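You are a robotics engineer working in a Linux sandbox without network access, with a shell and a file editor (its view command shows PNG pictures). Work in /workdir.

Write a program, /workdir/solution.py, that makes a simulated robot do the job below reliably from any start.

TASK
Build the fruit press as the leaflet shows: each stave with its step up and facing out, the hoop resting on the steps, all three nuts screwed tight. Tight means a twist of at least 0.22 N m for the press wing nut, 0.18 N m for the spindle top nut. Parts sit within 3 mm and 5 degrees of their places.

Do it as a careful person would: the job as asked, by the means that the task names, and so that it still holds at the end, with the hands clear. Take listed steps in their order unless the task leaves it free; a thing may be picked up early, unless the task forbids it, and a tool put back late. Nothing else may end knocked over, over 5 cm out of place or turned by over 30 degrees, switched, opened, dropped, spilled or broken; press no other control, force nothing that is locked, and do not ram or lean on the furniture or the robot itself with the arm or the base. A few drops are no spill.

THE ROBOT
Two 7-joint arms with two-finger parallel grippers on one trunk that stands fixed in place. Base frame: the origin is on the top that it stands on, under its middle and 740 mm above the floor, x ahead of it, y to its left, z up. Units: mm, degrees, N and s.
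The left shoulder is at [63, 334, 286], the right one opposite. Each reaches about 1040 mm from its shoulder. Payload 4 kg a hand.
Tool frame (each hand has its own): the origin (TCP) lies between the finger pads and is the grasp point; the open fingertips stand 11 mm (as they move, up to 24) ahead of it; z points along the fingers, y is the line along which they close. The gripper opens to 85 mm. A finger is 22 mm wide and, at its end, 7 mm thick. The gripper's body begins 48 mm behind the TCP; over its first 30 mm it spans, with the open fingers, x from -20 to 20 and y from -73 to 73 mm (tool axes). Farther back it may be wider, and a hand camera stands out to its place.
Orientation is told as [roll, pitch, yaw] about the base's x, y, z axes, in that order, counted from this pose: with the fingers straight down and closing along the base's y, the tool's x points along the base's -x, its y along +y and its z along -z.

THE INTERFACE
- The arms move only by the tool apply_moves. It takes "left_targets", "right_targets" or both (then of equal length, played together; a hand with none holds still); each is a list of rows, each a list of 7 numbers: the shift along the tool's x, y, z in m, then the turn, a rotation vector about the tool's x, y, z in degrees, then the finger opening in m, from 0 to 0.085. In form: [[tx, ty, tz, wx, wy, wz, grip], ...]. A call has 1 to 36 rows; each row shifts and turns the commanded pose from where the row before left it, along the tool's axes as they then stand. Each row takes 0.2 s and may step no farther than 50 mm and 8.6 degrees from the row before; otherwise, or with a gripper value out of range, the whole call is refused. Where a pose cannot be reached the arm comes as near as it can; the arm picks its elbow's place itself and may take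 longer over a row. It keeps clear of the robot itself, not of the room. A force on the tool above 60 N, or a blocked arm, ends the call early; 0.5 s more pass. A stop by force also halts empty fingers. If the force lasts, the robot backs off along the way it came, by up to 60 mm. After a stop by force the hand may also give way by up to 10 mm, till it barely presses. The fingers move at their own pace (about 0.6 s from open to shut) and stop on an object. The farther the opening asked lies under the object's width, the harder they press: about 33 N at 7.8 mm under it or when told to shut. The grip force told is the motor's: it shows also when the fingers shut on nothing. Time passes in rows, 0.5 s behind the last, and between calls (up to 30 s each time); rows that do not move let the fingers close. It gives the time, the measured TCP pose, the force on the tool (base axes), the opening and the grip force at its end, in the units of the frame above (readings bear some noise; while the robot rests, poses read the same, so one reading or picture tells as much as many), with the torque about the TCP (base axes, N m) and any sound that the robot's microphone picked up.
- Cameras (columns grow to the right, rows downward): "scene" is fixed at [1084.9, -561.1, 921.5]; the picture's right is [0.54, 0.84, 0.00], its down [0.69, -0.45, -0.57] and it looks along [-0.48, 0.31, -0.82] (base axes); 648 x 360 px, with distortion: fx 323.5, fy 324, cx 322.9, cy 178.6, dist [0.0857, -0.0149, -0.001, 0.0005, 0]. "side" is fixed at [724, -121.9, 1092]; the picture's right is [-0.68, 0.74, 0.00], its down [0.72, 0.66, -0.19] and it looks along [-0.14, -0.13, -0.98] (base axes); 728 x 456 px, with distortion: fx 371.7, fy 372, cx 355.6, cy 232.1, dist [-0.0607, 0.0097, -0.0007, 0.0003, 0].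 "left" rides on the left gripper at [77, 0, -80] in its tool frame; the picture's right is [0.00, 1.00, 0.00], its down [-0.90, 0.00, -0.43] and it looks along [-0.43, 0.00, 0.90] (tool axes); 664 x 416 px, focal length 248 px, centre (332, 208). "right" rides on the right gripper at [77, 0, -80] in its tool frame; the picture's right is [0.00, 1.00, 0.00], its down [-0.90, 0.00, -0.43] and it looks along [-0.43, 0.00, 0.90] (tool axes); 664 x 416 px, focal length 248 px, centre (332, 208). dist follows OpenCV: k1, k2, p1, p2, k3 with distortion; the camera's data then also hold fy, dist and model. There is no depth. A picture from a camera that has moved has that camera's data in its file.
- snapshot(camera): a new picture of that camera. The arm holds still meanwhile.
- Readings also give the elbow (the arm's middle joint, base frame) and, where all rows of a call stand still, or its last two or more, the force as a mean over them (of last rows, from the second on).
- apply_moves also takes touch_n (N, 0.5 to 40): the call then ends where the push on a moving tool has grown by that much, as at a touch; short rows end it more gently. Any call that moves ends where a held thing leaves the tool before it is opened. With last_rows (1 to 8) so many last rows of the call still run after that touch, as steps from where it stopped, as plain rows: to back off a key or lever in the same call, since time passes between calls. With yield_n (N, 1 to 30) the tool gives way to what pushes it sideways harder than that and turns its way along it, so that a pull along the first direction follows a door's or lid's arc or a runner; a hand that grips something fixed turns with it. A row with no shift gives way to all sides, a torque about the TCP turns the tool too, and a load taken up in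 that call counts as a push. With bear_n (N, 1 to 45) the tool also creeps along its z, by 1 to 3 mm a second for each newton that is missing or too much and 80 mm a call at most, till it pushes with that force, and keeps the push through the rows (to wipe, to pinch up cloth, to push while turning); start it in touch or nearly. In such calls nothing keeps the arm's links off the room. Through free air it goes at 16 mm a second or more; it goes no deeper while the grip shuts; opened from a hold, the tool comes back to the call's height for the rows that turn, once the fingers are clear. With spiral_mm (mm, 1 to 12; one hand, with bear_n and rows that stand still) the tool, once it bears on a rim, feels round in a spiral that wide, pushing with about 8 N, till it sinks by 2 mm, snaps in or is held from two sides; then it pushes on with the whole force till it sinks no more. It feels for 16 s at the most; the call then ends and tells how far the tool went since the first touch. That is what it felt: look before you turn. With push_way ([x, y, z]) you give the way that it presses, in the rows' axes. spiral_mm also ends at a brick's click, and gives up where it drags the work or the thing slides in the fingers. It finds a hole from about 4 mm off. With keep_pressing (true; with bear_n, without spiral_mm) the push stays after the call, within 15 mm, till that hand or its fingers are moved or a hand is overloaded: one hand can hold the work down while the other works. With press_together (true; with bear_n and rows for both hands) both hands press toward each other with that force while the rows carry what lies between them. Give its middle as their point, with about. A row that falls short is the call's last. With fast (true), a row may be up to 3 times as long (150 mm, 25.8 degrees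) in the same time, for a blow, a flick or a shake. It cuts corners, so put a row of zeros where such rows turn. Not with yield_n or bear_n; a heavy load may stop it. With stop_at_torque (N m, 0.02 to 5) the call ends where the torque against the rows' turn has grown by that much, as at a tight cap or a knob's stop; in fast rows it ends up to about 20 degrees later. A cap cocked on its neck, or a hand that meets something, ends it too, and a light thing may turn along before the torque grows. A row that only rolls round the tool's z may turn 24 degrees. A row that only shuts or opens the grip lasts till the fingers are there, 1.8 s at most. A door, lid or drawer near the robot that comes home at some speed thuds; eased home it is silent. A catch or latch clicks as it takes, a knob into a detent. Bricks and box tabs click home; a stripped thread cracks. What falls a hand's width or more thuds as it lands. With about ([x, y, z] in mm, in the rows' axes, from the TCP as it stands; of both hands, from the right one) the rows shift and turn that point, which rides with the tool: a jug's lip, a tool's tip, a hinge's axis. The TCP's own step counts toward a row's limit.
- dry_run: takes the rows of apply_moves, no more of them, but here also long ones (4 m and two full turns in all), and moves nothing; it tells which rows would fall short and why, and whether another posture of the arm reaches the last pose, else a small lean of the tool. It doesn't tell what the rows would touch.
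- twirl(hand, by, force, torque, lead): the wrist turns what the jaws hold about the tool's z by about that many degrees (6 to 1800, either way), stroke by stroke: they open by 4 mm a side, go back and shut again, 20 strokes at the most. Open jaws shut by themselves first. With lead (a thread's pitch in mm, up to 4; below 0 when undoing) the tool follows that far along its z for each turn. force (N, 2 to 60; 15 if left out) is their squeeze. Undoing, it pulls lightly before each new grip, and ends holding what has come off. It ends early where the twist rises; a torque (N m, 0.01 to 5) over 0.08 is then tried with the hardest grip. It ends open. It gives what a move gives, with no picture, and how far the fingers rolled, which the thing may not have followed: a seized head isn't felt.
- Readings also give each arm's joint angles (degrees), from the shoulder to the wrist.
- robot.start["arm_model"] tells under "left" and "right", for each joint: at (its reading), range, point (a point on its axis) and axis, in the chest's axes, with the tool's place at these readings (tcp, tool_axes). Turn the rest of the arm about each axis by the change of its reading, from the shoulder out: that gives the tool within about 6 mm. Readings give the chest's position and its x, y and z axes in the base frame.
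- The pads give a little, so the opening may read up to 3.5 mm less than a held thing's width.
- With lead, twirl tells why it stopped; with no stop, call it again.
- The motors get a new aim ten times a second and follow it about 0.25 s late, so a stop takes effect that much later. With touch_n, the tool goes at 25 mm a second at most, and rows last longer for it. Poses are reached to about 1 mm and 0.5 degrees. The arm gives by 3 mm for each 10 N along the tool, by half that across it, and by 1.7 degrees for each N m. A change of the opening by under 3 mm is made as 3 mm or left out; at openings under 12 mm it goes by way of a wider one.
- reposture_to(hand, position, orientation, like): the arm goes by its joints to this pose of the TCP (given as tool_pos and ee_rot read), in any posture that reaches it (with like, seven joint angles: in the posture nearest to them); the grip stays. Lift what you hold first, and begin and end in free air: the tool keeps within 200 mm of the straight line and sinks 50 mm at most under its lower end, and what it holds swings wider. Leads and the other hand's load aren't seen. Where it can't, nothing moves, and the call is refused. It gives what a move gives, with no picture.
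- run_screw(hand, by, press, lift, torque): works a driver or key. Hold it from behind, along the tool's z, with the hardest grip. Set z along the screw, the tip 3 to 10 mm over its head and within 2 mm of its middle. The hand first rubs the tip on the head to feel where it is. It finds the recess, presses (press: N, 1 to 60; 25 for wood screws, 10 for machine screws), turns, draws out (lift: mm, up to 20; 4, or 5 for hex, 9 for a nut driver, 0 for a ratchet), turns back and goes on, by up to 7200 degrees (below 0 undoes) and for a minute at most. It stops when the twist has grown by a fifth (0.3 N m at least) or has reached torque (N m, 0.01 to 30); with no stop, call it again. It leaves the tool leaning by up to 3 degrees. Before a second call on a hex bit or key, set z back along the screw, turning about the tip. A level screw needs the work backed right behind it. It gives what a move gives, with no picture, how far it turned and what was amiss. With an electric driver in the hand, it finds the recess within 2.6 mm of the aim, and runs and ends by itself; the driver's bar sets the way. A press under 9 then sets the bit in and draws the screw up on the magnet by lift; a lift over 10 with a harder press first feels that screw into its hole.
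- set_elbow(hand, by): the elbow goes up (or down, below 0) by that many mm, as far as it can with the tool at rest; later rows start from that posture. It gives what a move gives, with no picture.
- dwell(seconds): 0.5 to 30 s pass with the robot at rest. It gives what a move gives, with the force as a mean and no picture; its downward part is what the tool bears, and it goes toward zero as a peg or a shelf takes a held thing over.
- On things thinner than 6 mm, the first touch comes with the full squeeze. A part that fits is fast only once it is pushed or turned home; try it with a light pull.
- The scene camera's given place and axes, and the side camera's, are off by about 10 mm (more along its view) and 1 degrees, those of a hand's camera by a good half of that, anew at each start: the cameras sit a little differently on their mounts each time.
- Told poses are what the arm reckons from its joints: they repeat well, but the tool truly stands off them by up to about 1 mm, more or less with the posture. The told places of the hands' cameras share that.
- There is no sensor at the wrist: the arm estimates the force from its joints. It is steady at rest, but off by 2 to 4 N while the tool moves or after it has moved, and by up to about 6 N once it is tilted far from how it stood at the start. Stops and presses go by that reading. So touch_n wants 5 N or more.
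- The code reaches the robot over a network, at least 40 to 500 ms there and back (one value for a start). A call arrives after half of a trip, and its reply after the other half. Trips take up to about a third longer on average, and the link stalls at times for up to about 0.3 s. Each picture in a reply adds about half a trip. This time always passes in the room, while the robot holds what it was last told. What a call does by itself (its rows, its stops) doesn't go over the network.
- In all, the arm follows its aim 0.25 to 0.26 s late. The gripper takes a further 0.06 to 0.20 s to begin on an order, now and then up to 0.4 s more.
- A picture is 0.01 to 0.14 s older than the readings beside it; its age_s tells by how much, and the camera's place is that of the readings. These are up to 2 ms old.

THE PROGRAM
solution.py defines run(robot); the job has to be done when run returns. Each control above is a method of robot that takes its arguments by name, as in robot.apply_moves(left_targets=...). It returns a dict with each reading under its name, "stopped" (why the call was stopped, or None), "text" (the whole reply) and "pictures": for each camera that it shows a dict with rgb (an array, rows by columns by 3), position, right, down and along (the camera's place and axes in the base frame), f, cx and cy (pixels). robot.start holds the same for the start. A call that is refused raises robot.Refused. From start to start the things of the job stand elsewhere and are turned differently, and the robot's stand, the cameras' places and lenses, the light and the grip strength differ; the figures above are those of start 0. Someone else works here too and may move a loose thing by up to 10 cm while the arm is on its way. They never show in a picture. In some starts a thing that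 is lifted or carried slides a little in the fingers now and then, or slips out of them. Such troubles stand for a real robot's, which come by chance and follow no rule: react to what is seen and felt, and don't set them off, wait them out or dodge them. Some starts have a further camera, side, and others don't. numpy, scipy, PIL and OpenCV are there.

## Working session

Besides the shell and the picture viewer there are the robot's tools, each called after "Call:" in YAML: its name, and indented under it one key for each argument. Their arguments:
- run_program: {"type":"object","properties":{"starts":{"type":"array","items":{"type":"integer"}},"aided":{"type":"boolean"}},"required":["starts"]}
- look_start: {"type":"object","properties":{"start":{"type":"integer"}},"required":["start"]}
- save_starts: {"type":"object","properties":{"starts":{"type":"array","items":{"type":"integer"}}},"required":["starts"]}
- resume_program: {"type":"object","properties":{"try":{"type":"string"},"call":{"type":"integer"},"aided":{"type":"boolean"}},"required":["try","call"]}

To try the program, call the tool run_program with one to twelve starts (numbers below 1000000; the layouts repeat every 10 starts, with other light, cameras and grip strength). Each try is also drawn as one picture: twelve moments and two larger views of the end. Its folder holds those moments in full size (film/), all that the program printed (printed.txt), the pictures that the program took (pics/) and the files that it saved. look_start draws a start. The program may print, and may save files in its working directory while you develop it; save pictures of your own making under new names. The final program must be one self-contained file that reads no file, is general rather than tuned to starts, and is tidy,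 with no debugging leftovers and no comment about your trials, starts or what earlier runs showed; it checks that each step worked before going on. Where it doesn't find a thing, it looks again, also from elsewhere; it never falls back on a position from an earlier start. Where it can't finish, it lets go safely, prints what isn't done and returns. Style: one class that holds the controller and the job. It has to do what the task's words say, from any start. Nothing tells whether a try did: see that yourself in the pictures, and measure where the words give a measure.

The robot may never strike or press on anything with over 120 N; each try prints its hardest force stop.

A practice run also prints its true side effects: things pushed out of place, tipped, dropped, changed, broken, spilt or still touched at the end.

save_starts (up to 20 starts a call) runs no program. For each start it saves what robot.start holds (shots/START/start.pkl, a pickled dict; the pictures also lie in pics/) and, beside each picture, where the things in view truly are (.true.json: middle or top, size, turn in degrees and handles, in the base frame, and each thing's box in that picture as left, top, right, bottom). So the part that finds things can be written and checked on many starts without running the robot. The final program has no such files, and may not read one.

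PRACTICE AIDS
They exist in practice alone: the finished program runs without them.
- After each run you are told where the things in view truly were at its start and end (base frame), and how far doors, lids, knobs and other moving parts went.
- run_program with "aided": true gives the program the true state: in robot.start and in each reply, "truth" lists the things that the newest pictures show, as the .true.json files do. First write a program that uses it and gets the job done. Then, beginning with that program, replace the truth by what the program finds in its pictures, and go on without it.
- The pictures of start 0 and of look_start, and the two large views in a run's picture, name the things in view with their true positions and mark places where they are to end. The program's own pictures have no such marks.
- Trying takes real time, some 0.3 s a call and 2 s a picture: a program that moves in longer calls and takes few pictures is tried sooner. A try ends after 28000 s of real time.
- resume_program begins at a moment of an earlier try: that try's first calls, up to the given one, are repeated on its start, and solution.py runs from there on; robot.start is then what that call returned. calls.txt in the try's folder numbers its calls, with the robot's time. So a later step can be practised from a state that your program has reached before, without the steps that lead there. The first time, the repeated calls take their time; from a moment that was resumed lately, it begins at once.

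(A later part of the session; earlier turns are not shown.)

```bash
cd /workdir && cat src/c_vision.py src/d_arm.py src/d_grips.py
```

```text
# ---------------------------------------------------------------- pictures
#
# A view holds a picture, its camera's pose (x right, y down, z along the view),
# its lens, and a mask of the pixels that the robot's own fingers leave free.

# The share of a shape's edges that has to show: of a thing that is expected there, of one that is sought,
# and to end the search.
SEEN, FOUND, CLEAR = 0.25, 0.33, 0.45


def make_view(picture, mount=np.eye(4), table=None):
    rgb = picture["rgb"]
    told = frame(picture["position"], picture["along"], picture["right"])
    lab = cv2.cvtColor(rgb.astype(np.float32) / 255, cv2.COLOR_RGB2Lab)
    return Record(rgb=rgb, lab=cv2.GaussianBlur(lab, (0, 0), 0.6), told=told, pose=told @ mount,
                  focal=np.array([picture["f"], picture.get("fy", picture["f"])]),
                  centre=np.array([picture["cx"], picture["cy"]]) - 0.5,
                  dist=np.asarray(picture.get("dist", np.zeros(5)), float),
                  free=np.ones(rgb.shape[:2], np.uint8), slopes={}, table=table)


def project(view, points):
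    local = place(inverse(view.pose), points)
    flat = local[..., :2] / np.maximum(local[..., 2:], 1.0)
    if view.dist.any():
        r2 = np.minimum((flat ** 2).sum(axis=-1, keepdims=True), 2.0)
        flat = flat * (1 + view.dist[0] * r2 + view.dist[1] * r2 ** 2)
    return np.where(local[..., 2:] > 1, flat * view.focal + view.centre, -1e4)


def sample(image, pixels, smooth=cv2.INTER_LINEAR):
    """The image at these pixels, zero outside."""
    flat = pixels.reshape(-1, 2).astype(np.float32)
    padded = np.zeros((len(flat) // 1024 + 1, 1024, 2), np.float32)
    padded.reshape(-1, 2)[:len(flat)] = np.clip(flat, -100, 5000)
    values = cv2.remap(image, padded, None, smooth)
    return values.reshape(-1, *image.shape[2:])[:len(flat)].reshape(pixels.shape[:-1] + image.shape[2:])


def in_sight(view, pixels, border=3):
    size = np.array(view.free.shape[::-1])
    inside = ((pixels > border) & (pixels < size - 1 - border)).all(axis=-1)
    return inside & (sample(view.free, pixels, cv2.INTER_NEAREST) > 0)


def edge_pixels(view, points, ways):
    """Pixels of edge points, and the normals of the edges there."""
    pixels = project(view, points)
    along = unit(project(view, points + 0.2 * ways) - pixels)
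    return pixels, np.stack([-along[..., 1], along[..., 0]], axis=-1)


def find_edges(view, pixels, normals, reach):
    """Offset along each normal to the likeliest edge within reach pixels, and its contrast."""
    steps = np.arange(-2 * np.ceil(reach) - 3, 2 * np.ceil(reach) + 4) / 2
    along = np.stack([normals[:, 1], -normals[:, 0]], axis=1)
    scan = pixels[:, None] + steps[:, None] * normals[:, None]
    profile = sum(sample(view.lab, scan + k * along[:, None], cv2.INTER_CUBIC) for k in (-1, 0, 1)) / 3
    slope = np.linalg.norm(profile[:, 2:] - profile[:, :-2], axis=2)
    before, middle, after = slope[:, :-2], slope[:, 1:-1], slope[:, 2:]
    steps = steps[2:-2]
    peak = (middle >= before) & (middle > after) & in_sight(view, scan[:, 2:-2])
    merit = np.where(peak, np.sqrt(middle) * np.exp(-(steps / reach) ** 2), 0)
    best = np.arange(len(pixels)), merit.argmax(axis=1)
    a, b, c = before[best], middle[best], after[best]
    offset = steps[best[1]] + 0.25 * np.clip((c - a) / np.maximum(2 * b - a - c, 1e-6), -1, 1)
    return offset, np.where(merit[best] > 0, b, 0)


def fit(s, T, views, spread, reaches=(8, 5, 3, 2, 1.5, 1.5), others=(), axes=None):
    """Move the shape from pose T till its edges lie on those in the views.

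    spread is how far the pose may be off, along and about the axes of the pose `axes`
    (by default the shape's own); 0 holds that freedom fixed. The result has the pose, the
    share of its edge points that found an edge (less for a shape that others mostly hide), and their number.
    """
    spread = np.asarray(spread, float)
    axes = T if axes is None else axes
    grip = inverse(axes) @ T
    x = np.zeros(6)

    def pose(x):
        return axes @ shift(*x[:3] * spread[:3]) @ turn(x[3:] * spread[3:]) @ grip

    for reach in reaches:
        now, slopes, offsets, contrasts = pose(x), [], [], []
        nudged = [pose(x + 1e-3 * e) for e in np.eye(6)]
        for view in views:
            points, ways = visible_edges(s, now, view.pose[:3, 3], others)
            pixels, normals = edge_pixels(view, place(now, points), ways @ now[:3, :3].T)
            seen = in_sight(view, pixels)
            points, pixels, normals = points[seen], pixels[seen], normals[seen]
            offset, contrast = find_edges(view, pixels, normals, reach)
            slopes.append(np.stack([((project(view, place(n, points)) - pixels) * normals).sum(axis=1) / 1e-3
                                    for n in nudged], axis=1))
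            offsets.append(offset)
            contrasts.append(contrast)
        slope, offset, contrast = map(np.concatenate, (slopes, offsets, contrasts))
        count = len(offset)
        if count < 8:
            return Record(pose=T, share=0.0, count=count)
        trust = contrast ** 2 / (contrast ** 2 + 3.0 ** 2)
        step = np.zeros(6)
        for scale in (0.6, 0.4, 0.3, 0.3):
            weight = trust / (1 + ((offset - slope @ step) / (scale * reach)) ** 2) ** 2
            normal = slope.T * weight @ slope + np.eye(6)
            step = np.linalg.solve(normal, slope.T @ (weight * offset) - x)
        x = x + step
        hits = np.sum(trust * np.exp(-((offset - slope @ step) / 0.8) ** 2))
    unhidden = sum(in_sight(view, project(view, place(now, visible_edges(s, now, view.pose[:3, 3])[0]))).sum()
                   for view in views if others)
    return Record(pose=pose(x), share=float(hits / max(count, 0.45 * unhidden, 40)), count=count)


def slope_map(view, blur):
    """Per pixel, the products of the colour slopes, scaled so that a clear edge counts 1."""
    if blur not in view.slopes:
        gx, gy = (cv2.Sobel(view.lab, cv2.CV_32F, *d, scale=0.125) for d in ((1, 0), (0, 1)))
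        xx, xy, yy = ((a * b).sum(axis=2) for a, b in ((gx, gx), (gx, gy), (gy, gy)))
        products = np.dstack([xx - yy, 2 * xy]) * (view.free / (xx + yy + 3.0 ** 2))[..., None]
        view.slopes[blur] = cv2.GaussianBlur(products.astype(np.float32), (0, 0), blur) * np.float32(1 + 0.6 * blur)
    return view.slopes[blur]


def in_the_way(others, views, centre, radius):
    """Those of the shapes and poses that may hide a ball from these views."""
    sight = np.concatenate([np.linspace((*centre, radius), (*view.pose[:3, 3], 0), 30) for view in views])
    return [(s, T) for s, T in others if gaps_to(s, T, sight[None], 8)[0] < 8]


def sweep(s, poses, shifts, views, blur, others=()):
    """Score each pose at each shift by how well the shape's edges run along those in the views."""
    scores = np.zeros((len(poses), len(shifts)))
    for i, T in enumerate(poses):
        total = 1e-6
        for view in views:
            points, ways = visible_edges(s, T, view.pose[:3, 3], others, most=130)
            points = place(T, points)
            _, n = edge_pixels(view, points, ways @ T[:3, :3].T)
            pixels = project(view, points + shifts[:, None])
            doubled = np.c_[n[:, 0] ** 2 - n[:, 1] ** 2, 2 * n[:, 0] * n[:, 1]]
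            scores[i] += (sample(slope_map(view, blur), pixels) * doubled).sum(axis=(1, 2))
            total = total + in_sight(view, pixels).sum(axis=1) + 20
        scores[i] /= total
    return scores


def likeliest(fits):
    return max(fits, key=lambda result: result.share)


def search(s, poses, shifts, views, blur, spread, others=(), keep=6, axes=np.eye(4)):
    """The best fit from among the best of these poses and shifts."""
    middle, size = (hulls(s).low + hulls(s).high) / 2, distance(hulls(s).low, hulls(s).high) / 2
    others = in_the_way(others, views, place(poses[0], middle), size + np.abs(shifts).max())
    scores = sweep(s, poses, shifts, views, blur, others)
    results = []
    for i in np.argsort(-scores.max(axis=1))[:keep]:
        T = shift(*shifts[scores[i].argmax()]) @ poses[i]
        pivot = frame(place(T, middle), axes[:3, 2], axes[:3, 0])
        results.append(fit(s, T, views, spread, (2.5 * blur, 1.7 * blur, 3, 2, 1.5), others, pivot))
    return likeliest(results)


# A colour is told by the limits of log(red / green), log(green / blue) and log(brightness),
# each less that of the table top in the same camera.
COLOURS = {
    "red": ((0.3, 3), (-0.5, 0.25), (-3, 1)),
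    "oak": ((0.07, 0.45), (0.16, 0.55), (-1.7, 0.3)),
    "brass": ((-0.3, 0.45), (0.52, 4), (-2, 1)),
    "blue": ((-0.5, -0.1), (-0.45, -0.1), (-1.2, 0.3)),
    "iron": ((-0.24, 0), (-0.28, -0.03), (-2.5, -0.45)),
    "black": ((-0.6, 0.05), (-0.6, 0.05), (-5, -0.75)),
    "white": ((-0.25, -0.06), (-0.25, -0.06), (-0.3, 1))}


def shades(rgb):
    return np.log(rgb + np.float32(4)) @ np.array([(1, 0, 1 / 3), (-1, 1, 1 / 3), (0, -1, 1 / 3)], np.float32)


def table_shade(views):
    """The shade of the table top, which is most of what is bright in front of the robot."""
    pixels = [project(view, grid(330, 15) + 330 * X) for view in views]
    seen = np.concatenate([shades(sample(view.rgb, p))[in_sight(view, p)] for view, p in zip(views, pixels)])
    return np.median(seen[seen[:, 2] > np.median(seen[:, 2]) - 0.15], axis=0)


def colour_map(view, colour):
    """For each pixel, from 0 to 1, whether it has this colour."""
    low, high = np.array(COLOURS[colour], np.float32).T
    shade = shades(cv2.GaussianBlur(view.rgb, (0, 0), 0.7)) - view.table
    return np.clip(np.minimum(shade - low, high - shade).min(axis=2) / 0.06 + 0.5, 0, 1)


def altered(view, **changes):
    return Record(**{**vars(view), "slopes": {}, **changes})


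def favouring(view, colour):
    """The view, with the edges that touch this colour counting most in a sweep."""
    near = cv2.dilate(cv2.blur(colour_map(view, colour), (3, 3)), np.ones((7, 7)))
    return altered(view, free=view.free * (0.25 + 0.75 * near))


def uncovered(view, solids):
    """The view's free pixels, less those that these solids cover."""
    free = view.free.copy()
    for solid in solids:
        pixels = project(view, solid)
        pixels = pixels[pixels[:, 0] > -1e4]
        if len(pixels) > 2:
            cv2.fillConvexPoly(free, cv2.convexHull(np.int32(np.round(pixels))), 0)
    return cv2.erode(free, np.ones((3, 3)))


def sightings(thing, views, area, heights, known):
    """Points in the area where the views agree on the thing's colour, which no known thing accounts for."""
    step = max(thing.girth / 5, np.ptp(area[:, :2], axis=0).max() / 260)
    plane = np.dstack(np.meshgrid(*[np.arange(v.min(), v.max(), step) for v in area.T[:2]], 0))
    width = 2 * round(thing.girth / step) + 1
    disc = cv2.GaussianBlur(np.pad(cv2.getStructuringElement(cv2.MORPH_ELLIPSE, (width, width)), 2) * 1.0, (0, 0), 1)
    colours = [colour_map(view, thing.colour) for view in views]
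    solids = [(place(t.pose, solid), t.colour == thing.colour) for t in known for solid in t.shape.solids]
    layers = []
    for z in heights:
        covers = [solid if alike else np.maximum(solid, (-1e4, -1e4, z)) for solid, alike in solids
                  if alike or solid[:, 2].max() > z + 3]
        sums = np.zeros((*plane.shape[:2], 3))
        for view, colour in zip(views, colours):
            free = uncovered(view, covers)
            seen = sample(np.dstack([colour * free, free]), project(view, plane + z * Z))
            seen = cv2.filter2D(seen, -1, disc / disc.sum(), borderType=cv2.BORDER_CONSTANT)
            sums += np.dstack([seen, np.sqrt(np.maximum(seen[..., 0] * seen[..., 1], 0))])
        agreed = (sums[..., 2] / (sums[..., 1] + 0.3)) ** 2
        around = cv2.blur(agreed, (3 * width, 3 * width), borderType=cv2.BORDER_REPLICATE)
        layers.append(agreed - around if thing.tumbles else agreed)
    merit, best = np.max(layers, axis=0) * (outside(area, plane) < 0), np.argmax(layers, axis=0)
    peaks = np.argwhere((merit == ndimage.maximum_filter(merit, width)) & (merit > max(0.02, 0.12 * merit.max())))
    return [plane[i, j] + heights[best[i, j]] * Z for i, j in sorted(peaks, key=lambda peak: -merit[tuple(peak)])]


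def match(thing, s, point, turns, views, others):
    """The best fit of the thing's shape s, in one of these turns, with the middle of its colour near the point."""
    views = [view for view in views if in_sight(view, project(view, point + grid(thing.girth, thing.girth))).any()]
    poses = [shift(*point) @ R @ shift(*-thing.middle) for R in turns]
    if not views:
        return Record(pose=poses[0], share=0.0, count=0)
    pixel = np.median([distance(view.pose[:3, 3], point) / view.focal[0] for view in views])
    doubt = 0.4 * thing.girth + 4 * pixel + 3
    blur = int(np.clip(round(max(doubt / 7, thing.radius / 20) / pixel), 2, 4))
    step = 1.6 * blur * pixel
    if thing.tumbles:
        shifts, spread = grid(doubt, step, both_ways(0, max(1.5 * step, 0.3 * thing.girth))), (4, 4, 4, 8, 8, 8)
    else:
        poses, shifts, spread = [lifted(T, -T[2, 3]) for T in poses], grid(thing.girth, step), (9, 9, 0, 0, 0, 4)
    best = search(s, poses, shifts, [favouring(view, thing.colour) for view in views], blur, spread, others)
    rivals = [fit(s, best.pose @ T, views, spread, (3, 2, 1.5), others, shift(*point)) for T in thing.lookalikes]
    best = likeliest([best, *rivals])
    if thing.tumbles:
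        core = np.array([[(*place(best.pose, solid.mean(axis=0)), 0) for solid in s.solids]])
        depth = -min([core[0, :, 2].min(), *(gaps_to(other, T, core, 1)[0] for other, T in others)])
        best.share *= np.clip(1 - depth / 12, 0.4, 1)
    return best


# ---------------------------------------------------------------- arms and hands

HANDS = ("right", "left")
OTHER = dict(zip(HANDS, HANDS[::-1]))
DOWN = np.diag([-1.0, 1.0, -1.0, 1.0])
CAMERA = frame([77, 0, -80], [-0.43, 0, 0.90], Y)
WIDE = 85.0
NEAREST, FARTHEST = 258.0, 722.0
UNSEEN_HEIGHT = 290.0


def make_arm(start, hand):
    """The arm's joint points, joint axes and tool pose with all joints at zero."""
    model = start["arm_model"][hand]
    chest = frame(start["chest position"], start["chest axes"][2], start["chest axes"][0])
    arm = Record(points=place(chest, model["point"]), axes=unit(model["axis"]) @ chest[:3, :3].T,
                 tool=chest @ frame(model["tcp"], model["tool_axes"][2], model["tool_axes"][0]))
    tools, points, axes = arm_chain(arm, -np.array([model["at"]]))
    return Record(points=points[0], axes=axes[0], tool=tools[0], limits=np.array(model["range"]),
                  wrist=place(inverse(tools[0]), points[0, 5]))


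def arm_chain(arm, postures):
    """Tool poses, joint points and joint axes for rows of joint angles."""
    angles = np.radians(postures)[..., None, None]
    cross = np.cross(np.eye(3), arm.axes[:, None])
    links = np.tile(np.eye(4), (len(postures), 7, 1, 1))
    links[..., :3, :3] += np.sin(angles) * cross + (1 - np.cos(angles)) * (cross @ cross)
< truncated lines 297-351 >
... 1.5, 1)).min(axis=1), postures[:, 5] - 12, postures[:, 3] - 10], axis=0)


def within_reach(arm, tools, nearest, farthest):
    """The poses, slid level toward or away from the shoulder till the arm reaches them."""
    out = stretch(arm, tools)
    flat = np.hypot(out[:, 0], out[:, 1])
    least, most = (np.sqrt(np.maximum(r ** 2 - out[:, 2] ** 2, 170 ** 2)) for r in (nearest, farthest))
    tools = tools.copy()
    tools[:, :2, 3] += out[:, :2] * (np.clip(flat, least, most) / flat - 1)[:, None]
    return tools


def arm_balls(arm, postures):
    """Balls along the upper arm and the forearm, for each posture."""
    points = arm_chain(arm, postures)[1]
    shares = np.linspace(0.2, 1, 9)[:, None]
    centres = np.hstack([points[:, [a]] + shares * (points[:, [b]] - points[:, [a]]) for a, b in ((1, 3), (3, 5))])
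    return np.dstack([centres, np.full(centres.shape[:2], 52.0)])


def fingertip(gap):
    """How far the fingertips stand ahead of the TCP; they swing forward as they shut."""
    return np.sqrt(57.5 ** 2 - (gap / 2 - 5.7) ** 2) - 33


def hand_balls(gap):
    """Balls that fill the gripper, its camera and the wrist, in the tool's frame."""
    def fill(radius, xs, a, b, count):
        return [(x, y, z, radius) for x in xs for y, z in np.linspace(a, b, count)]

    y, tip = gap / 2, fingertip(gap)
    finger = np.array(
        fill(0.5, (-10.5, 0, 10.5), (y + 0.5, tip - 0.5), (y + 6, tip - 0.5), 2)
        + fill(3.25, (-7.75, 0, 7.75), (y + 3.25, tip - 3.25), (y + 3.25, tip - 35), 7)
        + fill(3.5, (-7.5, 0, 7.5), (y + 7, tip - 9), (y + 10, tip - 35), 5)
        + fill(7, (-7, 7), (y + 12, tip - 40), (y + 25, tip - 51), 3)
        + fill(7, (-5, 5), (y + 25, tip - 51), (55 + gap / 12, -63 - gap / 3.5), 5)
        + fill(6.5, (-13, 0, 13), (y + 7.6, tip - 44.5), (13, -77), 6)
        + fill(10, (-10, 10), (8, -68), (45, -72), 4)
        + fill(22, (-9, 9), (0, -100), (20, -100), 2))
    body = (fill(43, (0,), (0, -128), (0, -310), 7) + fill(43, (45,), (0, -148), (0, -165), 2)
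            + fill(26, (50, 83), (0, -104), (0, -104), 1) + fill(20, (-37,), (0, -98), (0, -118), 2))
    return np.vstack([finger, finger * (1, -1, 1, 1), body])


def outline_balls(s, spacing=7.0):
    """Small balls over a shape's corners, edges and rods."""
    rods = [np.linspace(cone[[0, 1, 2, 6]], cone[[3, 4, 5, 7]], 8)[1:-1] for cone in s.cones if cone[6] < 14]
    points = np.vstack([corners(s), s.edges[:, 0]])
    points = points[np.unique(np.round(points / spacing), axis=0, return_index=True)[1]]
    return np.vstack([np.c_[points, np.full(len(points), 1.0)], *rods])


def mask_fingers(view, gap):
    """Mark the pixels of a hand camera's view that its own gripper covers."""
    balls = hand_balls(gap)
    centres = place(view.told @ inverse(CAMERA), balls[:, :3])
    depths = place(inverse(view.pose), centres)[:, 2]
    for pixel, depth, ball in zip(project(view, centres), depths, balls):
        if ball[3] < 15 and depth > 15:
            cv2.circle(view.free, np.int32(np.round(pixel)), int(view.focal[0] * (ball[3] + 1.8) / depth + 1), 0, -1)


def pad_shape():
    """The edges of the wide open finger pads that the hand's own camera sees, in the tool's frame."""
    inner, near, far, tip, root = 43.05, 10.7, -11.3, 12.1, -25.5
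    side = [(near, inner + y, z) for y, z in ((1.5, tip - 3.1), (6.75, tip - 3.1), (6.75, root), (1.5, root))]
    lines = [*zip(side, side[1:] + side[:1]), ((8, inner, tip), (-8.5, inner, tip)),
             ((far, inner, tip - 6), (far, inner, root + 1)), ((far, inner, root), (far, inner + 4, root))]
    edges = np.concatenate([line(a, b, X, X, 1.0)[1:-1] for a, b in lines])
    return shape(np.concatenate([edges, edges * (1, -1, 1)]), solids=box(1, 1, root - 2, root - 1).solids)


def find_mount(view):
    """How a hand camera sits off its told place, judged by where it sees the open fingers."""
    view, pads = altered(view, pose=CAMERA, free=np.ones_like(view.free)), pad_shape()
    shifts = grid(20, 1.5, range(-39, 40, 3)) @ CAMERA[:3, :3].T
    pose = shift(*shifts[sweep(pads, [np.eye(4)], shifts, [view], 2).argmax()])
    for reaches in ((5, 3, 2, 1.5), (1.5, 1.2)):
        pose = fit(pads, pose, [view], (3, 3, 3, 1, 1, 1), reaches).pose
    return inverse(CAMERA) @ inverse(pose) @ CAMERA


def middle_pose(poses):
    return shift(*np.median([T[:3, 3] for T in poses], axis=0)) @ turn(np.median([*map(rotation_vector, poses)], axis=0))


def trim_mount(mount, views, scene):
    """The mount, turned about the finger pads till the views agree with the scene's shape."""
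    pads, errors, weights = shift(z=-7), [], []
    for view in views:
        axes = view.told @ inverse(CAMERA) @ pads
        result = fit(scene, np.eye(4), [view], (0, 0, 0, 0.3, 0.3, 0.3), (3, 2, 1.5), axes=axes)
        errors.append(rotation_vector(inverse(axes) @ result.pose @ axes))
        weights.append(result.share * result.count + 1e-6)
    error = about(pads[:3, 3], turn(np.average(errors, axis=0, weights=weights)))
    return inverse(CAMERA) @ inverse(error) @ CAMERA @ mount


def overview_poses(arm, slew):
    """Tool poses from which the hand's camera sees the table from high above, the inmost two first."""
    side, poses = -np.sign(arm.points[1, 1]), []
    for azimuth, radius, roll, slant in ((55, 480, -70, 0), (55, 470, 80, 0), (25, 560, 0, 20), (-5, 430, 80, 0),
                                         (20, 400, 0, -15), (-5, 450, -70, 0)):
        out = heading(side * (azimuth + slew))
        eye = arm.points[1] * (1, 1, 0) + radius * out + 490 * Z
        poses.append(frame(eye, np.tan(np.radians(slant)) * out - Z, heading(bearing(out) + side * roll - 90)))
    return within_reach(arm, np.array(poses) @ inverse(CAMERA), 300, 700)


def rest_pose(arm):
    azimuth = 35 * np.sign(arm.points[1, 1])
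    return shift(*arm.points[1, :2], 400) @ turn(Z, azimuth) @ shift(400) @ turn(Z, 180) @ DOWN


def stroke(tool):
    """From this tool pose half a turn to the right, and back to the middle of it."""
    return [tool @ turn(Z, angle) for angle in (90, 180, 90)]


# ---------------------------------------------------------------- the things, and how to know, hold and fit them

LIFT = 30.0


def make_thing(name, s, colour=None, middle=(0, 0, 0), girth=0, rests=(), tumbles=(), lookalikes=()):
    """A thing on the table.

    Its colour shows within `girth` of the point `middle`. It mostly lies in one of the turns
    `rests`, and after a fall in any of `tumbles`; `lookalikes` are turns that change its looks but little.
    While it has a carrier, it rides along at the pose `berth` in the carrier's frame.
    """
    return Record(name=name, shape=s, colour=colour, middle=np.array(middle, float), girth=girth, rests=rests,
                  tumbles=tumbles, lookalikes=[about(middle, R) for R in lookalikes], pose=None, carrier=None,
                  berth=None, radius=np.linalg.norm(corners(s)[:, :2], axis=1).max())


def make_part(thing, grips, twins, stands, seat, first_touch, lift, cradles=(), torque=0.0, rack=None, berth=None):
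    """A thing that goes into the press, at the pose `seat` in the base's frame.

    It is brought `lift` above its seat and meets the press `first_touch` above it; a nut is tightened
    to `torque`. Its twins are the turns that leave it as it was, its stands the ways to set it down on
    the table, its cradles the places on the rack where it lies without rolling. Leads are poses
    where it may lie, and it is `sure` while its pose needs no closer look.
    """
    vars(thing).update(grips=grips, twins=np.array([about(thing.middle, R) for R in twins]), cradles=cradles,
                       stands=[grounded(thing.shape, T) for T in stands], seat=seat, first_touch=first_touch,
                       lift=lift, torque=torque, tight=not torque, carrier=rack, berth=berth, leads=[], sure=bool(rack))
    return thing


def pinches(centre, closing, approach, width, tilts, bites, slides=(0,), spare=7.0, steepest=180, cost=0.0):
    """Grips across `closing`, tilted about it, whose fingertips pass the centre by each bite.

    A grip holds the tool's pose in the part's frame. Deep grips amid the pads cost least.
    Those tilted by no more than `steepest` are final: they will do for fitting the part.
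    """
    grips = []
    for tilt, bite, slide, side in product(tilts, bites, slides, (1, -1)):
        z = turn(closing, tilt)[:3, :3] @ approach
        x = np.cross(side * closing, z)
        grips.append(Record(pose=frame(np.add(centre, (bite - fingertip(width)) * z + slide * x), z, x), width=width,
                            opening=min(width + 2 * spare, WIDE),
                            cost=cost + (max(bites) - bite) / (np.ptp(bites) + 2) * 2 + abs(slide) * 0.15,
                            final=abs(tilt) <= steepest and (steepest > 0 or slide == 0)))
    return grips


def combined(first, then):
    return [B @ A for A, B in product(first, then)]


def leans(axis, *angles):
    return [turn(axis, angle) for angle in angles]


def make_fixtures():
    return [make_thing("base", base_shape(), "red", (0, 0, 30), 90, spun(10), lookalikes=leans(Z, 180)),
            make_thing("rack", rack_shape(), "blue", (0, -5, MAT_TOP), 135, spun(8)),
            make_thing("mat", box(270, 280, 0, MAT_TOP, step=6), "blue", (0, 0, MAT_TOP), 135, spun(5, 180)),
            make_thing("leaflet", leaflet_shape(), "white", (0, 76, 132), 150, spun(6))]


def make_ring():
    thing = make_thing("ring", ring_shape(), "iron", (0, 0, 12), 62, spun(9, 180), attitudes(20, spun(20, 180)),
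                       spun(36, 180)[1:])
    grips = [grip for a in range(36, 145, 9) for grip in pinches(
        51.5 * heading(a) + 11 * Z, heading(a), -Z, 22, both_ways(0, 10, 18, 26, 34), (8, 6, 4, 2), spare=9)]
    return make_part(thing, grips, spun(180), spun(30, 180), shift(z=PAN_FLOOR), POST_TOP - PAN_FLOOR, 190)


def make_stave(rack, berth):
    lying = combined(combined(spun(90, 180), leans(X, 90)), spun(10, 180))
    thing = make_thing("stave", stave_shape(), "oak", (0, 0, 51), 22, spun(15, 180) + lying,
                       attitudes(15, spun(45, 180)), [turn(axis, 180) for axis in (X, Y, Z)])
    grips = pinches((0, 0, 80), Y, -Z, 12, both_ways(0, 8, 16, 24, 32), (22, 14, 7), both_ways(0, 4), spare=6)
    for closing, width in ((X, 24), (Y, 12)):
        grips += pinches((0, 0, 66), closing, -Z, width, both_ways(45, 60), (5, 2), both_ways(0, 7), 6, -1, 2)
    return make_part(thing, grips, spun(360), spun(30), None, RING_HEIGHT, 110, rack=rack, berth=berth)


def make_hoop():
    thing = make_thing("hoop", tube(52, 55.8, 0, HOOP_HEIGHT), "red", (0, 0, HOOP_HEIGHT / 2), 60, spun(360),
                       attitudes(15, spun(360)))
    grips = pinches((53.5, 0, 22), X, -Z, 4, both_ways(0, 10, 20, 30, 40), (16, 10, 6, 3), steepest=20)
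    return make_part(thing, grips, combined(spun(20), leans(X, 0, 180)), spun(360), shift(z=PAN_FLOOR + STAVE_STEP),
                     STAVE_HEIGHT - STAVE_STEP, 95)


def make_plunger():
    thing = make_thing("plunger", plunger_shape(), "oak", (0, 0, 15), 39, spun(360), attitudes(12, spun(360)))
    grips = (pinches((0, 0, 82), Y, -Z, 26, both_ways(0, 15, 30, 40, 50, 60), (14, 9), spare=6, steepest=15)
             + pinches((0, 0, 50), Y, -Z, 26, both_ways(45, 60, 75), (12, 7), steepest=-1, cost=2))
    return make_part(thing, grips, spun(20), spun(360), shift(z=PAN_FLOOR), STAVE_STEP + HOOP_HEIGHT, 185)


def make_beam(rack):
    thing = make_thing("beam", beam_shape(), "oak", (0, 0, 8), 40, combined(leans(X, 0, 90, -90), spun(6, 180)),
                       attitudes(20, spun(15, 180)))
    grips = [grip for closing in (X, Y)
             for grip in pinches((0, 0, 66), closing, -Z, 10, both_ways(0, 10, 20, 30), (4.5,), spare=10)]
    grips += pinches((0, 0, 42), X, -Z, 16.2, both_ways(45, 60, 75), (9, 5), steepest=-1, cost=2)
    return make_part(thing, grips, spun(180), [], shift(z=POST_SHOULDER), 36, 55, [RACK_REST], 0, rack, RACK_REST)


def make_wing_nut(x):
    thing = make_thing("wing nut", wing_nut_shape(), "brass", (0, 0, 10), 16,
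                       combined(leans(X, 90), spun(20)) + spun(20, 180), attitudes(20, spun(20, 180)))
    wing_tips = pinches((0, 0, 15.5), X, -Z, 42, range(-170, 181, 10), (9, 6, 4, 2.5), both_ways(0, 4, 7.5), steepest=0)
    hub_faces = pinches((0, 0, 5.5), Z, -Y, 11, range(-50, 51, 10), (-2, -3.6, -5), both_ways(0, 4, 7), 5, -1, 3)
    hub_sides = pinches((0, 0, 5.5), Y, -Z, 17.6, range(-150, 181, 30), (4, 1), spare=6, steepest=-1, cost=3)
    cradles = [shift(*slot[:2, 3], RAIL_TOP + 6.3) @ lean @ turn(Z, 90) @ shift(z=-5.5)
               for slot in RACK_SLOTS for lean in leans(Y, 90, -90)]
    return make_part(thing, wing_tips + hub_faces + hub_sides, spun(180),
                     combined(leans(X, *both_ways(0, 18, 90)), spun(30, 180)), shift(x, 0, POST_SHOULDER + BEAM_HEIGHT),
                     POST_TOP - POST_SHOULDER - BEAM_HEIGHT, 45, cradles, 0.35)


def make_bar():
    thing = make_thing("bar", bar_shape(), "red", (0, 0, BAR_HEIGHT / 2), 15,
                       combined(combined(leans(X, 0, 90), leans(Y, 0, 14, -14)), spun(10, 180)),
                       combined(combined(leans(X, 0, 45, 90, 135), leans(Y, 0, 12, 24, 36, 48)), spun(10)))
    grips = (pinches((0, 0, 6), Y, -Z, 27.6, both_ways(0, 15, 30), (4, 2))
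             + pinches((0, 9, 6), X, -Z, 27.6, (-30, -45, -60), (4, 2, 0), both_ways(0, 4, 7), 6, -1, 2))
    return make_part(thing, grips, combined(spun(180), leans(X, 0, 180)), spun(30, 180),
                     shift(z=POST_SHOULDER + SQUARE_FOOT), SPINDLE_TOP - SQUARE_FOOT, 45)


def make_top_nut():
    lying = combined(leans(X, 90), spun(20))
    thing = make_thing("top nut", top_nut_shape(), "black", (0, 0, 10.5), 13, spun(360) + lying,
                       attitudes(20, spun(360)), leans(X, 180))
    grips = pinches((0, 0, 10.5), Y, -Z, 27, range(-165, 181, 15), (5.5, 3.5, 2), both_ways(0, 4, 7), steepest=0)
    return make_part(thing, grips, spun(20), spun(360) + lying[::3], shift(z=POST_SHOULDER + SQUARE_FOOT + BAR_HEIGHT),
                     SPINDLE_TOP - SQUARE_FOOT - BAR_HEIGHT, 45, torque=0.3)


def turning_grip(nut):
    return min((grip for grip in nut.grips if grip.final), key=lambda grip: grip.pose[2, 3])


def middle_of(thing, pose=None):
    return place(thing.pose if pose is None else pose, thing.middle)


def settled(part, pose):
    """The pose, made level and set on the surface beneath where it very nearly is so."""
    axis = max((*pose[:3, :3].T, *-pose[:3, :3].T), key=lambda axis: axis[2])
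    if angle_between(axis, Z) < 2.5:
        pose = about(middle_of(part, pose), turn(swing(axis, Z))) @ pose
    foot = corners(part.shape, pose)[:, 2].min()
    surface = min((0, MAT_TOP, BLOCK_TOP, RAIL_TOP, PAN_FLOOR), key=lambda z: abs(z - foot))
    return lifted(pose, surface - foot) if foot < 0 or abs(surface - foot) < 2.5 else pose
```

```bash
cd /workdir && sed -n 1,400p src/e_control.py
```

```text
# ---------------------------------------------------------------- the controller and the job

class FruitPress:
    """Drives the robot, keeps track of where every thing lies, and builds the press.

    A step that goes wrong raises RuntimeError, after which the part is looked for and tried again.
    """

    def __init__(self, robot):
        self.robot = robot
        self.readings = robot.start
        self.arms = {hand: make_arm(robot.start, hand) for hand in HANDS}
        self.aims = {hand: self.tool(hand) for hand in HANDS}
        self.openings = dict.fromkeys(HANDS, WIDE)
        self.mounts = {hand: find_mount(make_view(robot.start["pictures"][hand])) for hand in HANDS}
        self.tables = {}
        self.hand, self.held, self.floor = "right", None, 0.0
        self.base, self.rack, self.mat, self.leaflet = self.fixtures = make_fixtures()
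        self.ring = make_ring()
        self.staves = [make_stave(self.rack, berth) for berth in RACK_SLOTS]
        self.upper_parts = [make_hoop(), make_plunger(), make_beam(self.rack), make_wing_nut(-POST_X),
                            make_wing_nut(POST_X), make_bar(), make_top_nut()]
        self.parts = [self.ring, *self.staves, *self.upper_parts]
        stand = make_thing("robot", stand_shape(self.arms.values()))
        stand.pose = np.eye(4)
        self.things = [stand, *self.fixtures, *self.parts]

    # ------------------------------------------------------------ readings and plain moves

    def reading(self, name, hand=None):
        return np.array(self.readings[f"{hand or self.hand}_{name}"], float)

    def tool(self, hand=None):
        roll, pitch, yaw = self.reading("ee_rot", hand)
        return shift(*self.reading("tool_pos", hand)) @ turn(Z, yaw) @ turn(Y, pitch) @ turn(X, roll) @ DOWN

    @property
    def aim(self):
        return self.aims[self.hand]

    @property
    def arm(self):
        return self.arms[self.hand]

    def call(self, control, **arguments):
        try:
            reply = getattr(self.robot, control)(**arguments)
        except self.robot.Refused as refusal:
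            raise RuntimeError(f"the robot refused: {refusal}") from refusal
        if "right_tool_pos" in reply:
            self.readings = reply
            if self.held:
                self.held.pose = self.tool() @ self.held.in_hand
        return reply

    def play(self, way, openings=None, **options):
        """Send the tool through these poses, one a row. Tells whether all rows ran."""
        openings = np.broadcast_to(self.openings[self.hand] if openings is None else openings, len(way))
        start = self.aim
        steps = [inverse(A) @ B for A, B in zip([start, *way], way)]
        rows = [[*map(float, S[:3, 3] / 1000), *map(float, rotation_vector(S)), float(opening) / 1000]
                for S, opening in zip(steps, openings)]
        for first in range(0, len(rows), 36):
            reply = self.call("apply_moves", **{f"{self.hand}_targets": rows[first:first + 36]}, **options)
            last = min(first + 36, len(rows)) - 1
            self.aims[self.hand], self.openings[self.hand] = way[last], float(openings[last])
            if reply["stopped"] or "out of reach" in reply["text"]:
                self.aims[self.hand] = tool = self.tool()
                if "on the row's line" in reply["text"]:
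                    line = through(start, way, stride=0.25, angle=0.25)
                    self.aims[self.hand] = min(line, key=lambda T: sum(apart(T, tool)))
                return False
        return True

    def slide(self, *poses, speed=120.0, **options):
        """Straight through these poses, at this many mm a second."""
        return self.play(through(self.aim, poses, stride=speed / 5), **options)

    def rise(self, height):
        return self.slide(within_reach(self.arm, lifted(self.aim, height)[None], NEAREST, FARTHEST)[0])

    def set_fingers(self, opening):
        return self.play([self.aim], opening)

    def squeeze(self, width):
        """Shut the fingers hard on a thing of this width. Tells whether they hold it."""
        return self.set_fingers(max(width - 11, 0)) and self.gripping(width)

    def gripping(self, width):
        return self.reading("finger_force") > 10 and -min(4.5, width - 1.5) < self.reading("finger_gap") - width < 2.5

    # ------------------------------------------------------------ keeping clear

    def gaps(self, balls, ignore=(), enough=20.0):
        """For each set of balls, its least distance to the table and the things on it."""
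        gaps = np.minimum((balls[..., 2] - balls[..., 3]).min(axis=1) - self.floor, enough)
        for thing in self.things:
            if thing.pose is not None and not any(thing is t for t in (self.held, *ignore)):
                gaps = np.minimum(gaps, gaps_to(thing.shape, thing.pose, balls, enough))
        return gaps

    def load_balls(self):
        """The working hand and what it holds, in the tool's frame."""
        balls = hand_balls(self.reading("finger_gap"))
        if self.held:
            balls = np.vstack([balls, place_balls(self.held.in_hand[None], outline_balls(self.held.shape))[0]])
        return balls

    def arm_gaps(self, hand, postures, idle=True):
        """How far the arm keeps from the things, and arm and hand from the idle arm."""
        def arm_and_hand(arm, postures):
            outline = np.array([(0, 0, z, 75) for z in (-40, -150, -250)] + [(60, 0, -130, 55)], float)
            return np.hstack([arm_balls(arm, postures), place_balls(arm_chain(arm, postures)[0], outline)])

        gaps = self.gaps(arm_balls(self.arms[hand], postures)[:, 2:], enough=30)
        if idle:
            mine = arm_and_hand(self.arms[hand], postures)[:, :, None]
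            theirs = arm_and_hand(self.arms[OTHER[hand]], self.reading("joint angles", OTHER[hand])[None])[0]
            between = np.linalg.norm(mine[..., :3] - theirs[:, :3], axis=3) - mine[..., 3] - theirs[:, 3]
            gaps = np.minimum(gaps, between.min(axis=(1, 2)))
        return gaps

    def find_route(self, goal, then=(), droop=np.inf):
        """A clear way of rows to the goal and on through `then`, that leaves the elbow within droop of its top."""
        def clear(way):
            poses = through(start, way, stride=14, angle=4)
            away = (np.linalg.norm(poses[:, None, :2, 3] - ends[:, :2, 3], axis=2)
                    + 60 * np.linalg.norm(poses[:, None, :3, :3] - ends[:, :3, :3], axis=(2, 3)))
            return (self.gaps(place_balls(poses, balls)) >= np.minimum(margins + 0.2 * away, 14).min(axis=1)).all()

        arm, start, balls, posture = self.arm, self.aim, self.load_balls(), self.reading("joint angles")
        ends = np.array([start, goal])
        spans = np.linalg.norm(stretch(arm, ends), axis=1)
        margins = np.clip(self.gaps(place_balls(ends, balls)) - 1.5, (-np.inf, -1), 8)
        least_leeway = min(4, leeway(arm, posture[None])[0] - 1)
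        top, best = ends[:, 2, 3].max(), elbow_up(arm, [goal, *then][-1][None])[0]
        detours = [(top + rise, aside) for aside in (0, 120, -120) for rise in (0, 45, 90, 140, 200, 270)]
        for (height, aside), long_way in product([(None, 0), *detours], (False, True)):
            if height is None:
                way = blend(start, goal, long_way=long_way)
            else:
                A, B = (lifted(T, height - T[2, 3]) for T in ends)
                level_leg = blend(A, B, long_way=long_way)
                bow = np.sin(np.linspace(0, np.pi, len(level_leg) + 1)[1:, None])
                level_leg[:, :3, 3] += aside * bow * unit(np.cross(Z, B[:3, 3] - A[:3, 3]))
                way = np.concatenate([blend(start, A), level_leg, blend(B, goal)])
            way = within_reach(arm, way, min(NEAREST + 15, *spans), max(FARTHEST - 15, *spans))
            way = through(start, [*way[:-1], goal], stride=48, angle=8.4)
            postures = track(arm, posture, [*way, *through(goal, [goal, *then])])
            elbows = arm_chain(arm, np.array([postures[-1], best]))[1][:, 3]
            if (leeway(arm, postures).min() > least_leeway and distance(*elbows) < droop
                    and self.arm_gaps(self.hand, postures).min() > 8 and clear(way)):
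                return way
        return None

    def swing_to(self, posture):
        """Go by the joints to this posture, if that way is clear."""
        postures = np.linspace(self.reading("joint angles"), posture, 40)
        tools = arm_chain(self.arm, postures)[0]
        if (leeway(self.arm, postures[-1:])[0] < 5 or self.arm_gaps(self.hand, postures).min() < 8
                or self.gaps(place_balls(tools, self.load_balls()), enough=30).min() < 25):
            return False
        goal = tools[-1]
        angles = Rotation.from_matrix((goal @ DOWN)[:3, :3]).as_euler("ZYX", degrees=True)[::-1]
        try:
            reply = self.call("reposture_to", hand=self.hand, position=goal[:3, 3].tolist(),
                              orientation=angles.tolist(), like=posture.tolist())
        except RuntimeError:
            return False
        self.aims[self.hand] = goal if max(apart(goal, self.tool())) < 2 else self.tool()
        if reply["stopped"]:
            raise RuntimeError("the arm was stopped on its way")
        return True

    def raised(self, pose, height):
        """The pose, raised to this height at least and well within the arm's reach."""
        return within_reach(self.arm, lifted(pose, max(0, height - pose[2, 3]))[None], 300, 690)[0]

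    def travel(self, goal, opening=None, then=()):
        """Go to the goal through free air, in a posture from which the poses `then` can be reached."""
        def swing_above_goal(height):
            last, *back = [*then[::-1], goal, self.raised(goal, height)]
            return self.swing_to(track(self.arm, elbow_up(self.arm, last[None])[0], through(last, back))[-1])

        if max(apart(self.aim, self.tool())) > 3:
            self.aims[self.hand] = self.tool()
        if opening is not None and opening < self.openings[self.hand]:
            self.set_fingers(opening)
        way = self.find_route(goal, then, droop=120)
        for height in (150, 250, 340, 420):
            if way is None and not any(swing_above_goal(h) for h in (180, 260, 340, 420)):
                up = self.find_route(self.raised(self.aim, height))
                if up is not None and not self.play(up):
                    raise RuntimeError("the hand was stopped on its way")
            if way is None:
                way = self.find_route(goal, then, droop=height + 20)
        if way is None:
            raise RuntimeError("found no clear way for the hand")
        if not self.play(way):
            raise RuntimeError("the hand was stopped on its way")
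        if opening is not None and opening > self.openings[self.hand]:
            self.set_fingers(opening)

    def change_to(self, hand):
        """Put the working hand out of the way and go on with this one."""
        if hand != self.hand:
            self.travel(rest_pose(self.arm))
            self.hand = hand

    # ------------------------------------------------------------ keeping track of the things

    def riders(self, thing):
        return [rider for rider in self.parts if rider.carrier is thing]

    def loaded(self, thing):
        """The shape of the thing and all that rides on it."""
        riders = [moved(rider.shape, rider.berth) for rider in self.riders(thing)]
        return join(thing.shape, *riders) if riders else thing.shape

    def set_pose(self, thing, pose):
        thing.pose = pose
        if thing.carrier:
            thing.berth = inverse(thing.carrier.pose) @ pose
        for rider in self.riders(thing):
            rider.pose = None if pose is None else pose @ rider.berth

    def known(self, thing):
        """All else whose place is known."""
        return [t for t in self.things if t.pose is not None and t is not thing and t.carrier is not thing]

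    def others(self, thing):
        return [(t.shape, t.pose) for t in self.known(thing)]

    def outline(self, things, margin):
        """Points that ring these things at this distance, seen from above."""
        points = np.vstack([corners(thing.shape, thing.pose)[:, :2] for thing in things])
        return (points[ConvexHull(points).vertices, None] + circle(margin, 8)).reshape(-1, 2)

    def refit(self, thing, views, spread, reaches=(5, 3, 2, 1.5), axes=None):
        """Bring the thing's pose in line with these views. Tells whether they show it there."""
        result = fit(self.loaded(thing), thing.pose, views, spread, reaches, self.others(thing), axes)
        if result.share > SEEN:
            self.set_pose(thing, result.pose)
        return result.share > SEEN

    # ------------------------------------------------------------ looking and finding

    def look(self):
        picture = self.call("snapshot", camera=self.hand)["pictures"][self.hand]
        view = make_view(picture, self.mounts[self.hand], self.tables.get(self.hand))
        mask_fingers(view, self.reading("finger_gap"))
        return view

    def viewpoints(self, hand, point, eyes, views):
        """Tool poses that put the hand's camera at these eyes, each with its merit, the best first."""
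        arm = self.arms[hand]
        tools = np.array([frame(eye, point - eye, heading(a)) for eye in eyes for a in range(0, 360, 30)])
        tools = tools @ turn(X, -6) @ inverse(CAMERA)
        spans = np.linalg.norm(stretch(arm, tools), axis=1)
        tools = tools[(tools[:, 2, 2] < -0.45) & (spans > NEAREST + 10) & (spans < FARTHEST)]
        if not len(tools):
            return []
        postures = elbow_up(arm, tools)
        sides = unit((tools @ CAMERA)[:, :3, 3] - point)
        merit = 40 * sides[:, 2] - 0.06 * np.abs(postures - self.reading("joint angles", hand)).sum(axis=1)
        for view in views:
            merit -= 60 * np.maximum(0.6 - np.linalg.norm(sides - unit(view.pose[:3, 3] - point), axis=1), 0)
        clear = ((leeway(arm, postures) > 12) & (self.arm_gaps(hand, postures, hand == self.hand) > 20)
                 & (self.gaps(place_balls(tools, hand_balls(WIDE)), enough=30) > 25))
        return [Record(hand=hand, pose=tools[i], merit=merit[i] - (0 if hand == self.hand else 25))
                for i in sorted(np.nonzero(clear)[0], key=lambda i: -merit[i])[:3]]

    def peek(self, thing, point, reach, views=()):
        """Look at this point of the thing from about this far, and from another side than these views did."""
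        sides = np.array([turn(heading(a), slant)[:3, 2] for a in range(0, 360, 30) for slant in (8, 22, 36, 50)])
        for eyes in (point + factor * reach * sides for factor in (1, 1.3, 1.7, 2.2)):
            for s, T in self.others(thing):
                free = [not hidden(s, T, eye, point[None])[0] for eye in eyes]
                eyes = eyes[free] if sum(free) > 3 else eyes
            places = [place for hand in HANDS for place in self.viewpoints(hand, point, eyes, views)]
            for place in sorted(places, key=lambda place: -place.merit):
                try:
                    self.change_to(place.hand)
                    self.travel(place.pose, WIDE)
                    return self.look()
                except RuntimeError as setback:
                    print(f"Looking from elsewhere: {setback}.")
        raise RuntimeError("found no place to look from")

    def two_views(self, thing, point, reach):
        first = self.peek(thing, point, reach)
        return [first, self.peek(thing, point, reach, [first])]

    def overview(self, count, slew):
        """Pictures from high above, taken clear of whatever may stand on the table."""
        self.travel(self.raised(self.aim, 400))
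        self.floor, views = UNSEEN_HEIGHT, []
        try:
            for pose in overview_poses(self.arm, slew)[:count]:
                try:
                    self.travel(pose, None if self.held else WIDE)
                    views.append(self.look())
                except RuntimeError as setback:
                    print(f"Leaving out a picture: {setback}.")
        finally:
            self.floor = 0.0
        if not views:
            raise RuntimeError("got no picture of the table")
        return views

    def find_fixtures(self, views):
        """Find the base, the rack, the mat and the leaflet, unless they still are where they were."""
        lost = [thing for thing in self.fixtures if thing.pose is None
                or fit(self.loaded(thing), thing.pose, views, (2, 2, 0, 0, 0, 1), (3, 2, 1.5)).share < FOUND]
        last_poses = [thing.pose for thing in lost]
        for thing in lost:
            self.set_pose(thing, None)
        for thing, last_pose in zip(lost, last_poses):
            area = circle(650, x=500) if self.base.pose is None else self.outline([self.base], 450)
            known = [t for t in self.known(thing) if t is not self.held]
            fits = [match(thing, self.loaded(thing), point, thing.rests, views, self.others(thing))
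                    for point in sightings(thing, views, area, thing.middle[2:], known)[:3]]
            self.set_pose(thing, likeliest(fits).pose if fits and likeliest(fits).share > SEEN else last_pose)

    def find_parts(self, views):
        """Get leads to all the parts that lie loose."""
        loose = [part for part in self.parts if not part.carrier and part is not self.held]
        for part in loose:
            part.pose, part.sure = None, False
        area = self.outline([self.base, self.rack, self.mat], 170)
        for part in loose:
            fits = []
            for point in sightings(part, views, area, part.middle[2] + np.array([2, 14]), self.known(part))[:12]:
                fits.append(match(part, part.shape, point, part.rests, views, self.others(part)))
                if fits[-1].share > CLEAR:
                    break
            fits.sort(key=lambda result: -result.share)
            part.leads = [settled(part, result.pose) for result in fits[:3]]
            part.pose = part.leads[0] if fits and fits[0].share > FOUND else None

    def calibrate(self, views):
        """Settle how each hand's camera sits and what the table looks like to it, and find the fixtures."""
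        def remount(hand, mount):
            self.mounts[hand] = mount
            for view in views[hand]:
                view.pose, view.table = view.told @ mount, self.tables[hand]

        for hand in HANDS:
            self.tables[hand] = table_shade(views[hand])
            remount(hand, middle_pose([self.mounts[hand], *map(find_mount, views[hand])]))
        self.find_fixtures(views["right"] + views["left"])
        landmarks = [thing for thing in (self.base, self.rack) if thing.pose is not None]
        for hand in HANDS * 2 if landmarks else ():
            for thing in landmarks:
                self.refit(thing, views["right"] + views["left"], (3, 3, 0, 0, 0, 1), (3, 2, 1.5))
            scene = join(*[moved(self.loaded(thing), thing.pose) for thing in landmarks])
            remount(hand, trim_mount(self.mounts[hand], views[hand], scene))

    def first_survey(self):
        """Raise both hands, look over the table with each, and find all the things."""
        for self.hand in HANDS:
            self.travel(self.raised(self.aim, 400))
        views = {"left": self.overview(2, 0)}
        self.change_to("right")
        views["right"] = self.overview(6, 0)
        self.calibrate(views)
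        views = views["right"] + views["left"]
        for slew in (15, -15, None):
            missing = [thing.name for thing in self.fixtures if thing.pose is None]
            if not missing:
                return self.find_parts(views)
            if slew:
                views = self.overview(6, slew)
                self.find_fixtures(views)
        raise RuntimeError(f"cannot find the {' and the '.join(missing)}")

    def survey(self, slew=0.0, closer=False):
        """Look over the table again."""
        views = self.overview(6, slew)
        self.find_fixtures(views)
        if closer:
            for thing in (self.rack, self.base, self.mat):
                views += self.two_views(thing, middle_of(thing), 300)
        self.find_parts(views)

    def examine(self, part, lead, again=True):
        """Look closely for the part at or near the lead. Tells whether it is there."""
        def best_match(point, *fits):
            for turns in (part.rests, part.tumbles):
                fits += (match(part, part.shape, point, turns, views, self.others(part)),)
                if likeliest(fits).share > CLEAR and part.girth > 20:
                    break
            return likeliest(fits)

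        part.carrier, part.pose, point = None, lead, middle_of(part, lead)
        views = self.two_views(part, point, min(115 + 2 * np.ptp(corners(part.shape), axis=0).max() / 2, 260))
        best = best_match(point, fit(part.shape, lead, views, (3, 3, 2, 5, 5, 5), others=self.others(part)))
        if best.share < CLEAR:
```

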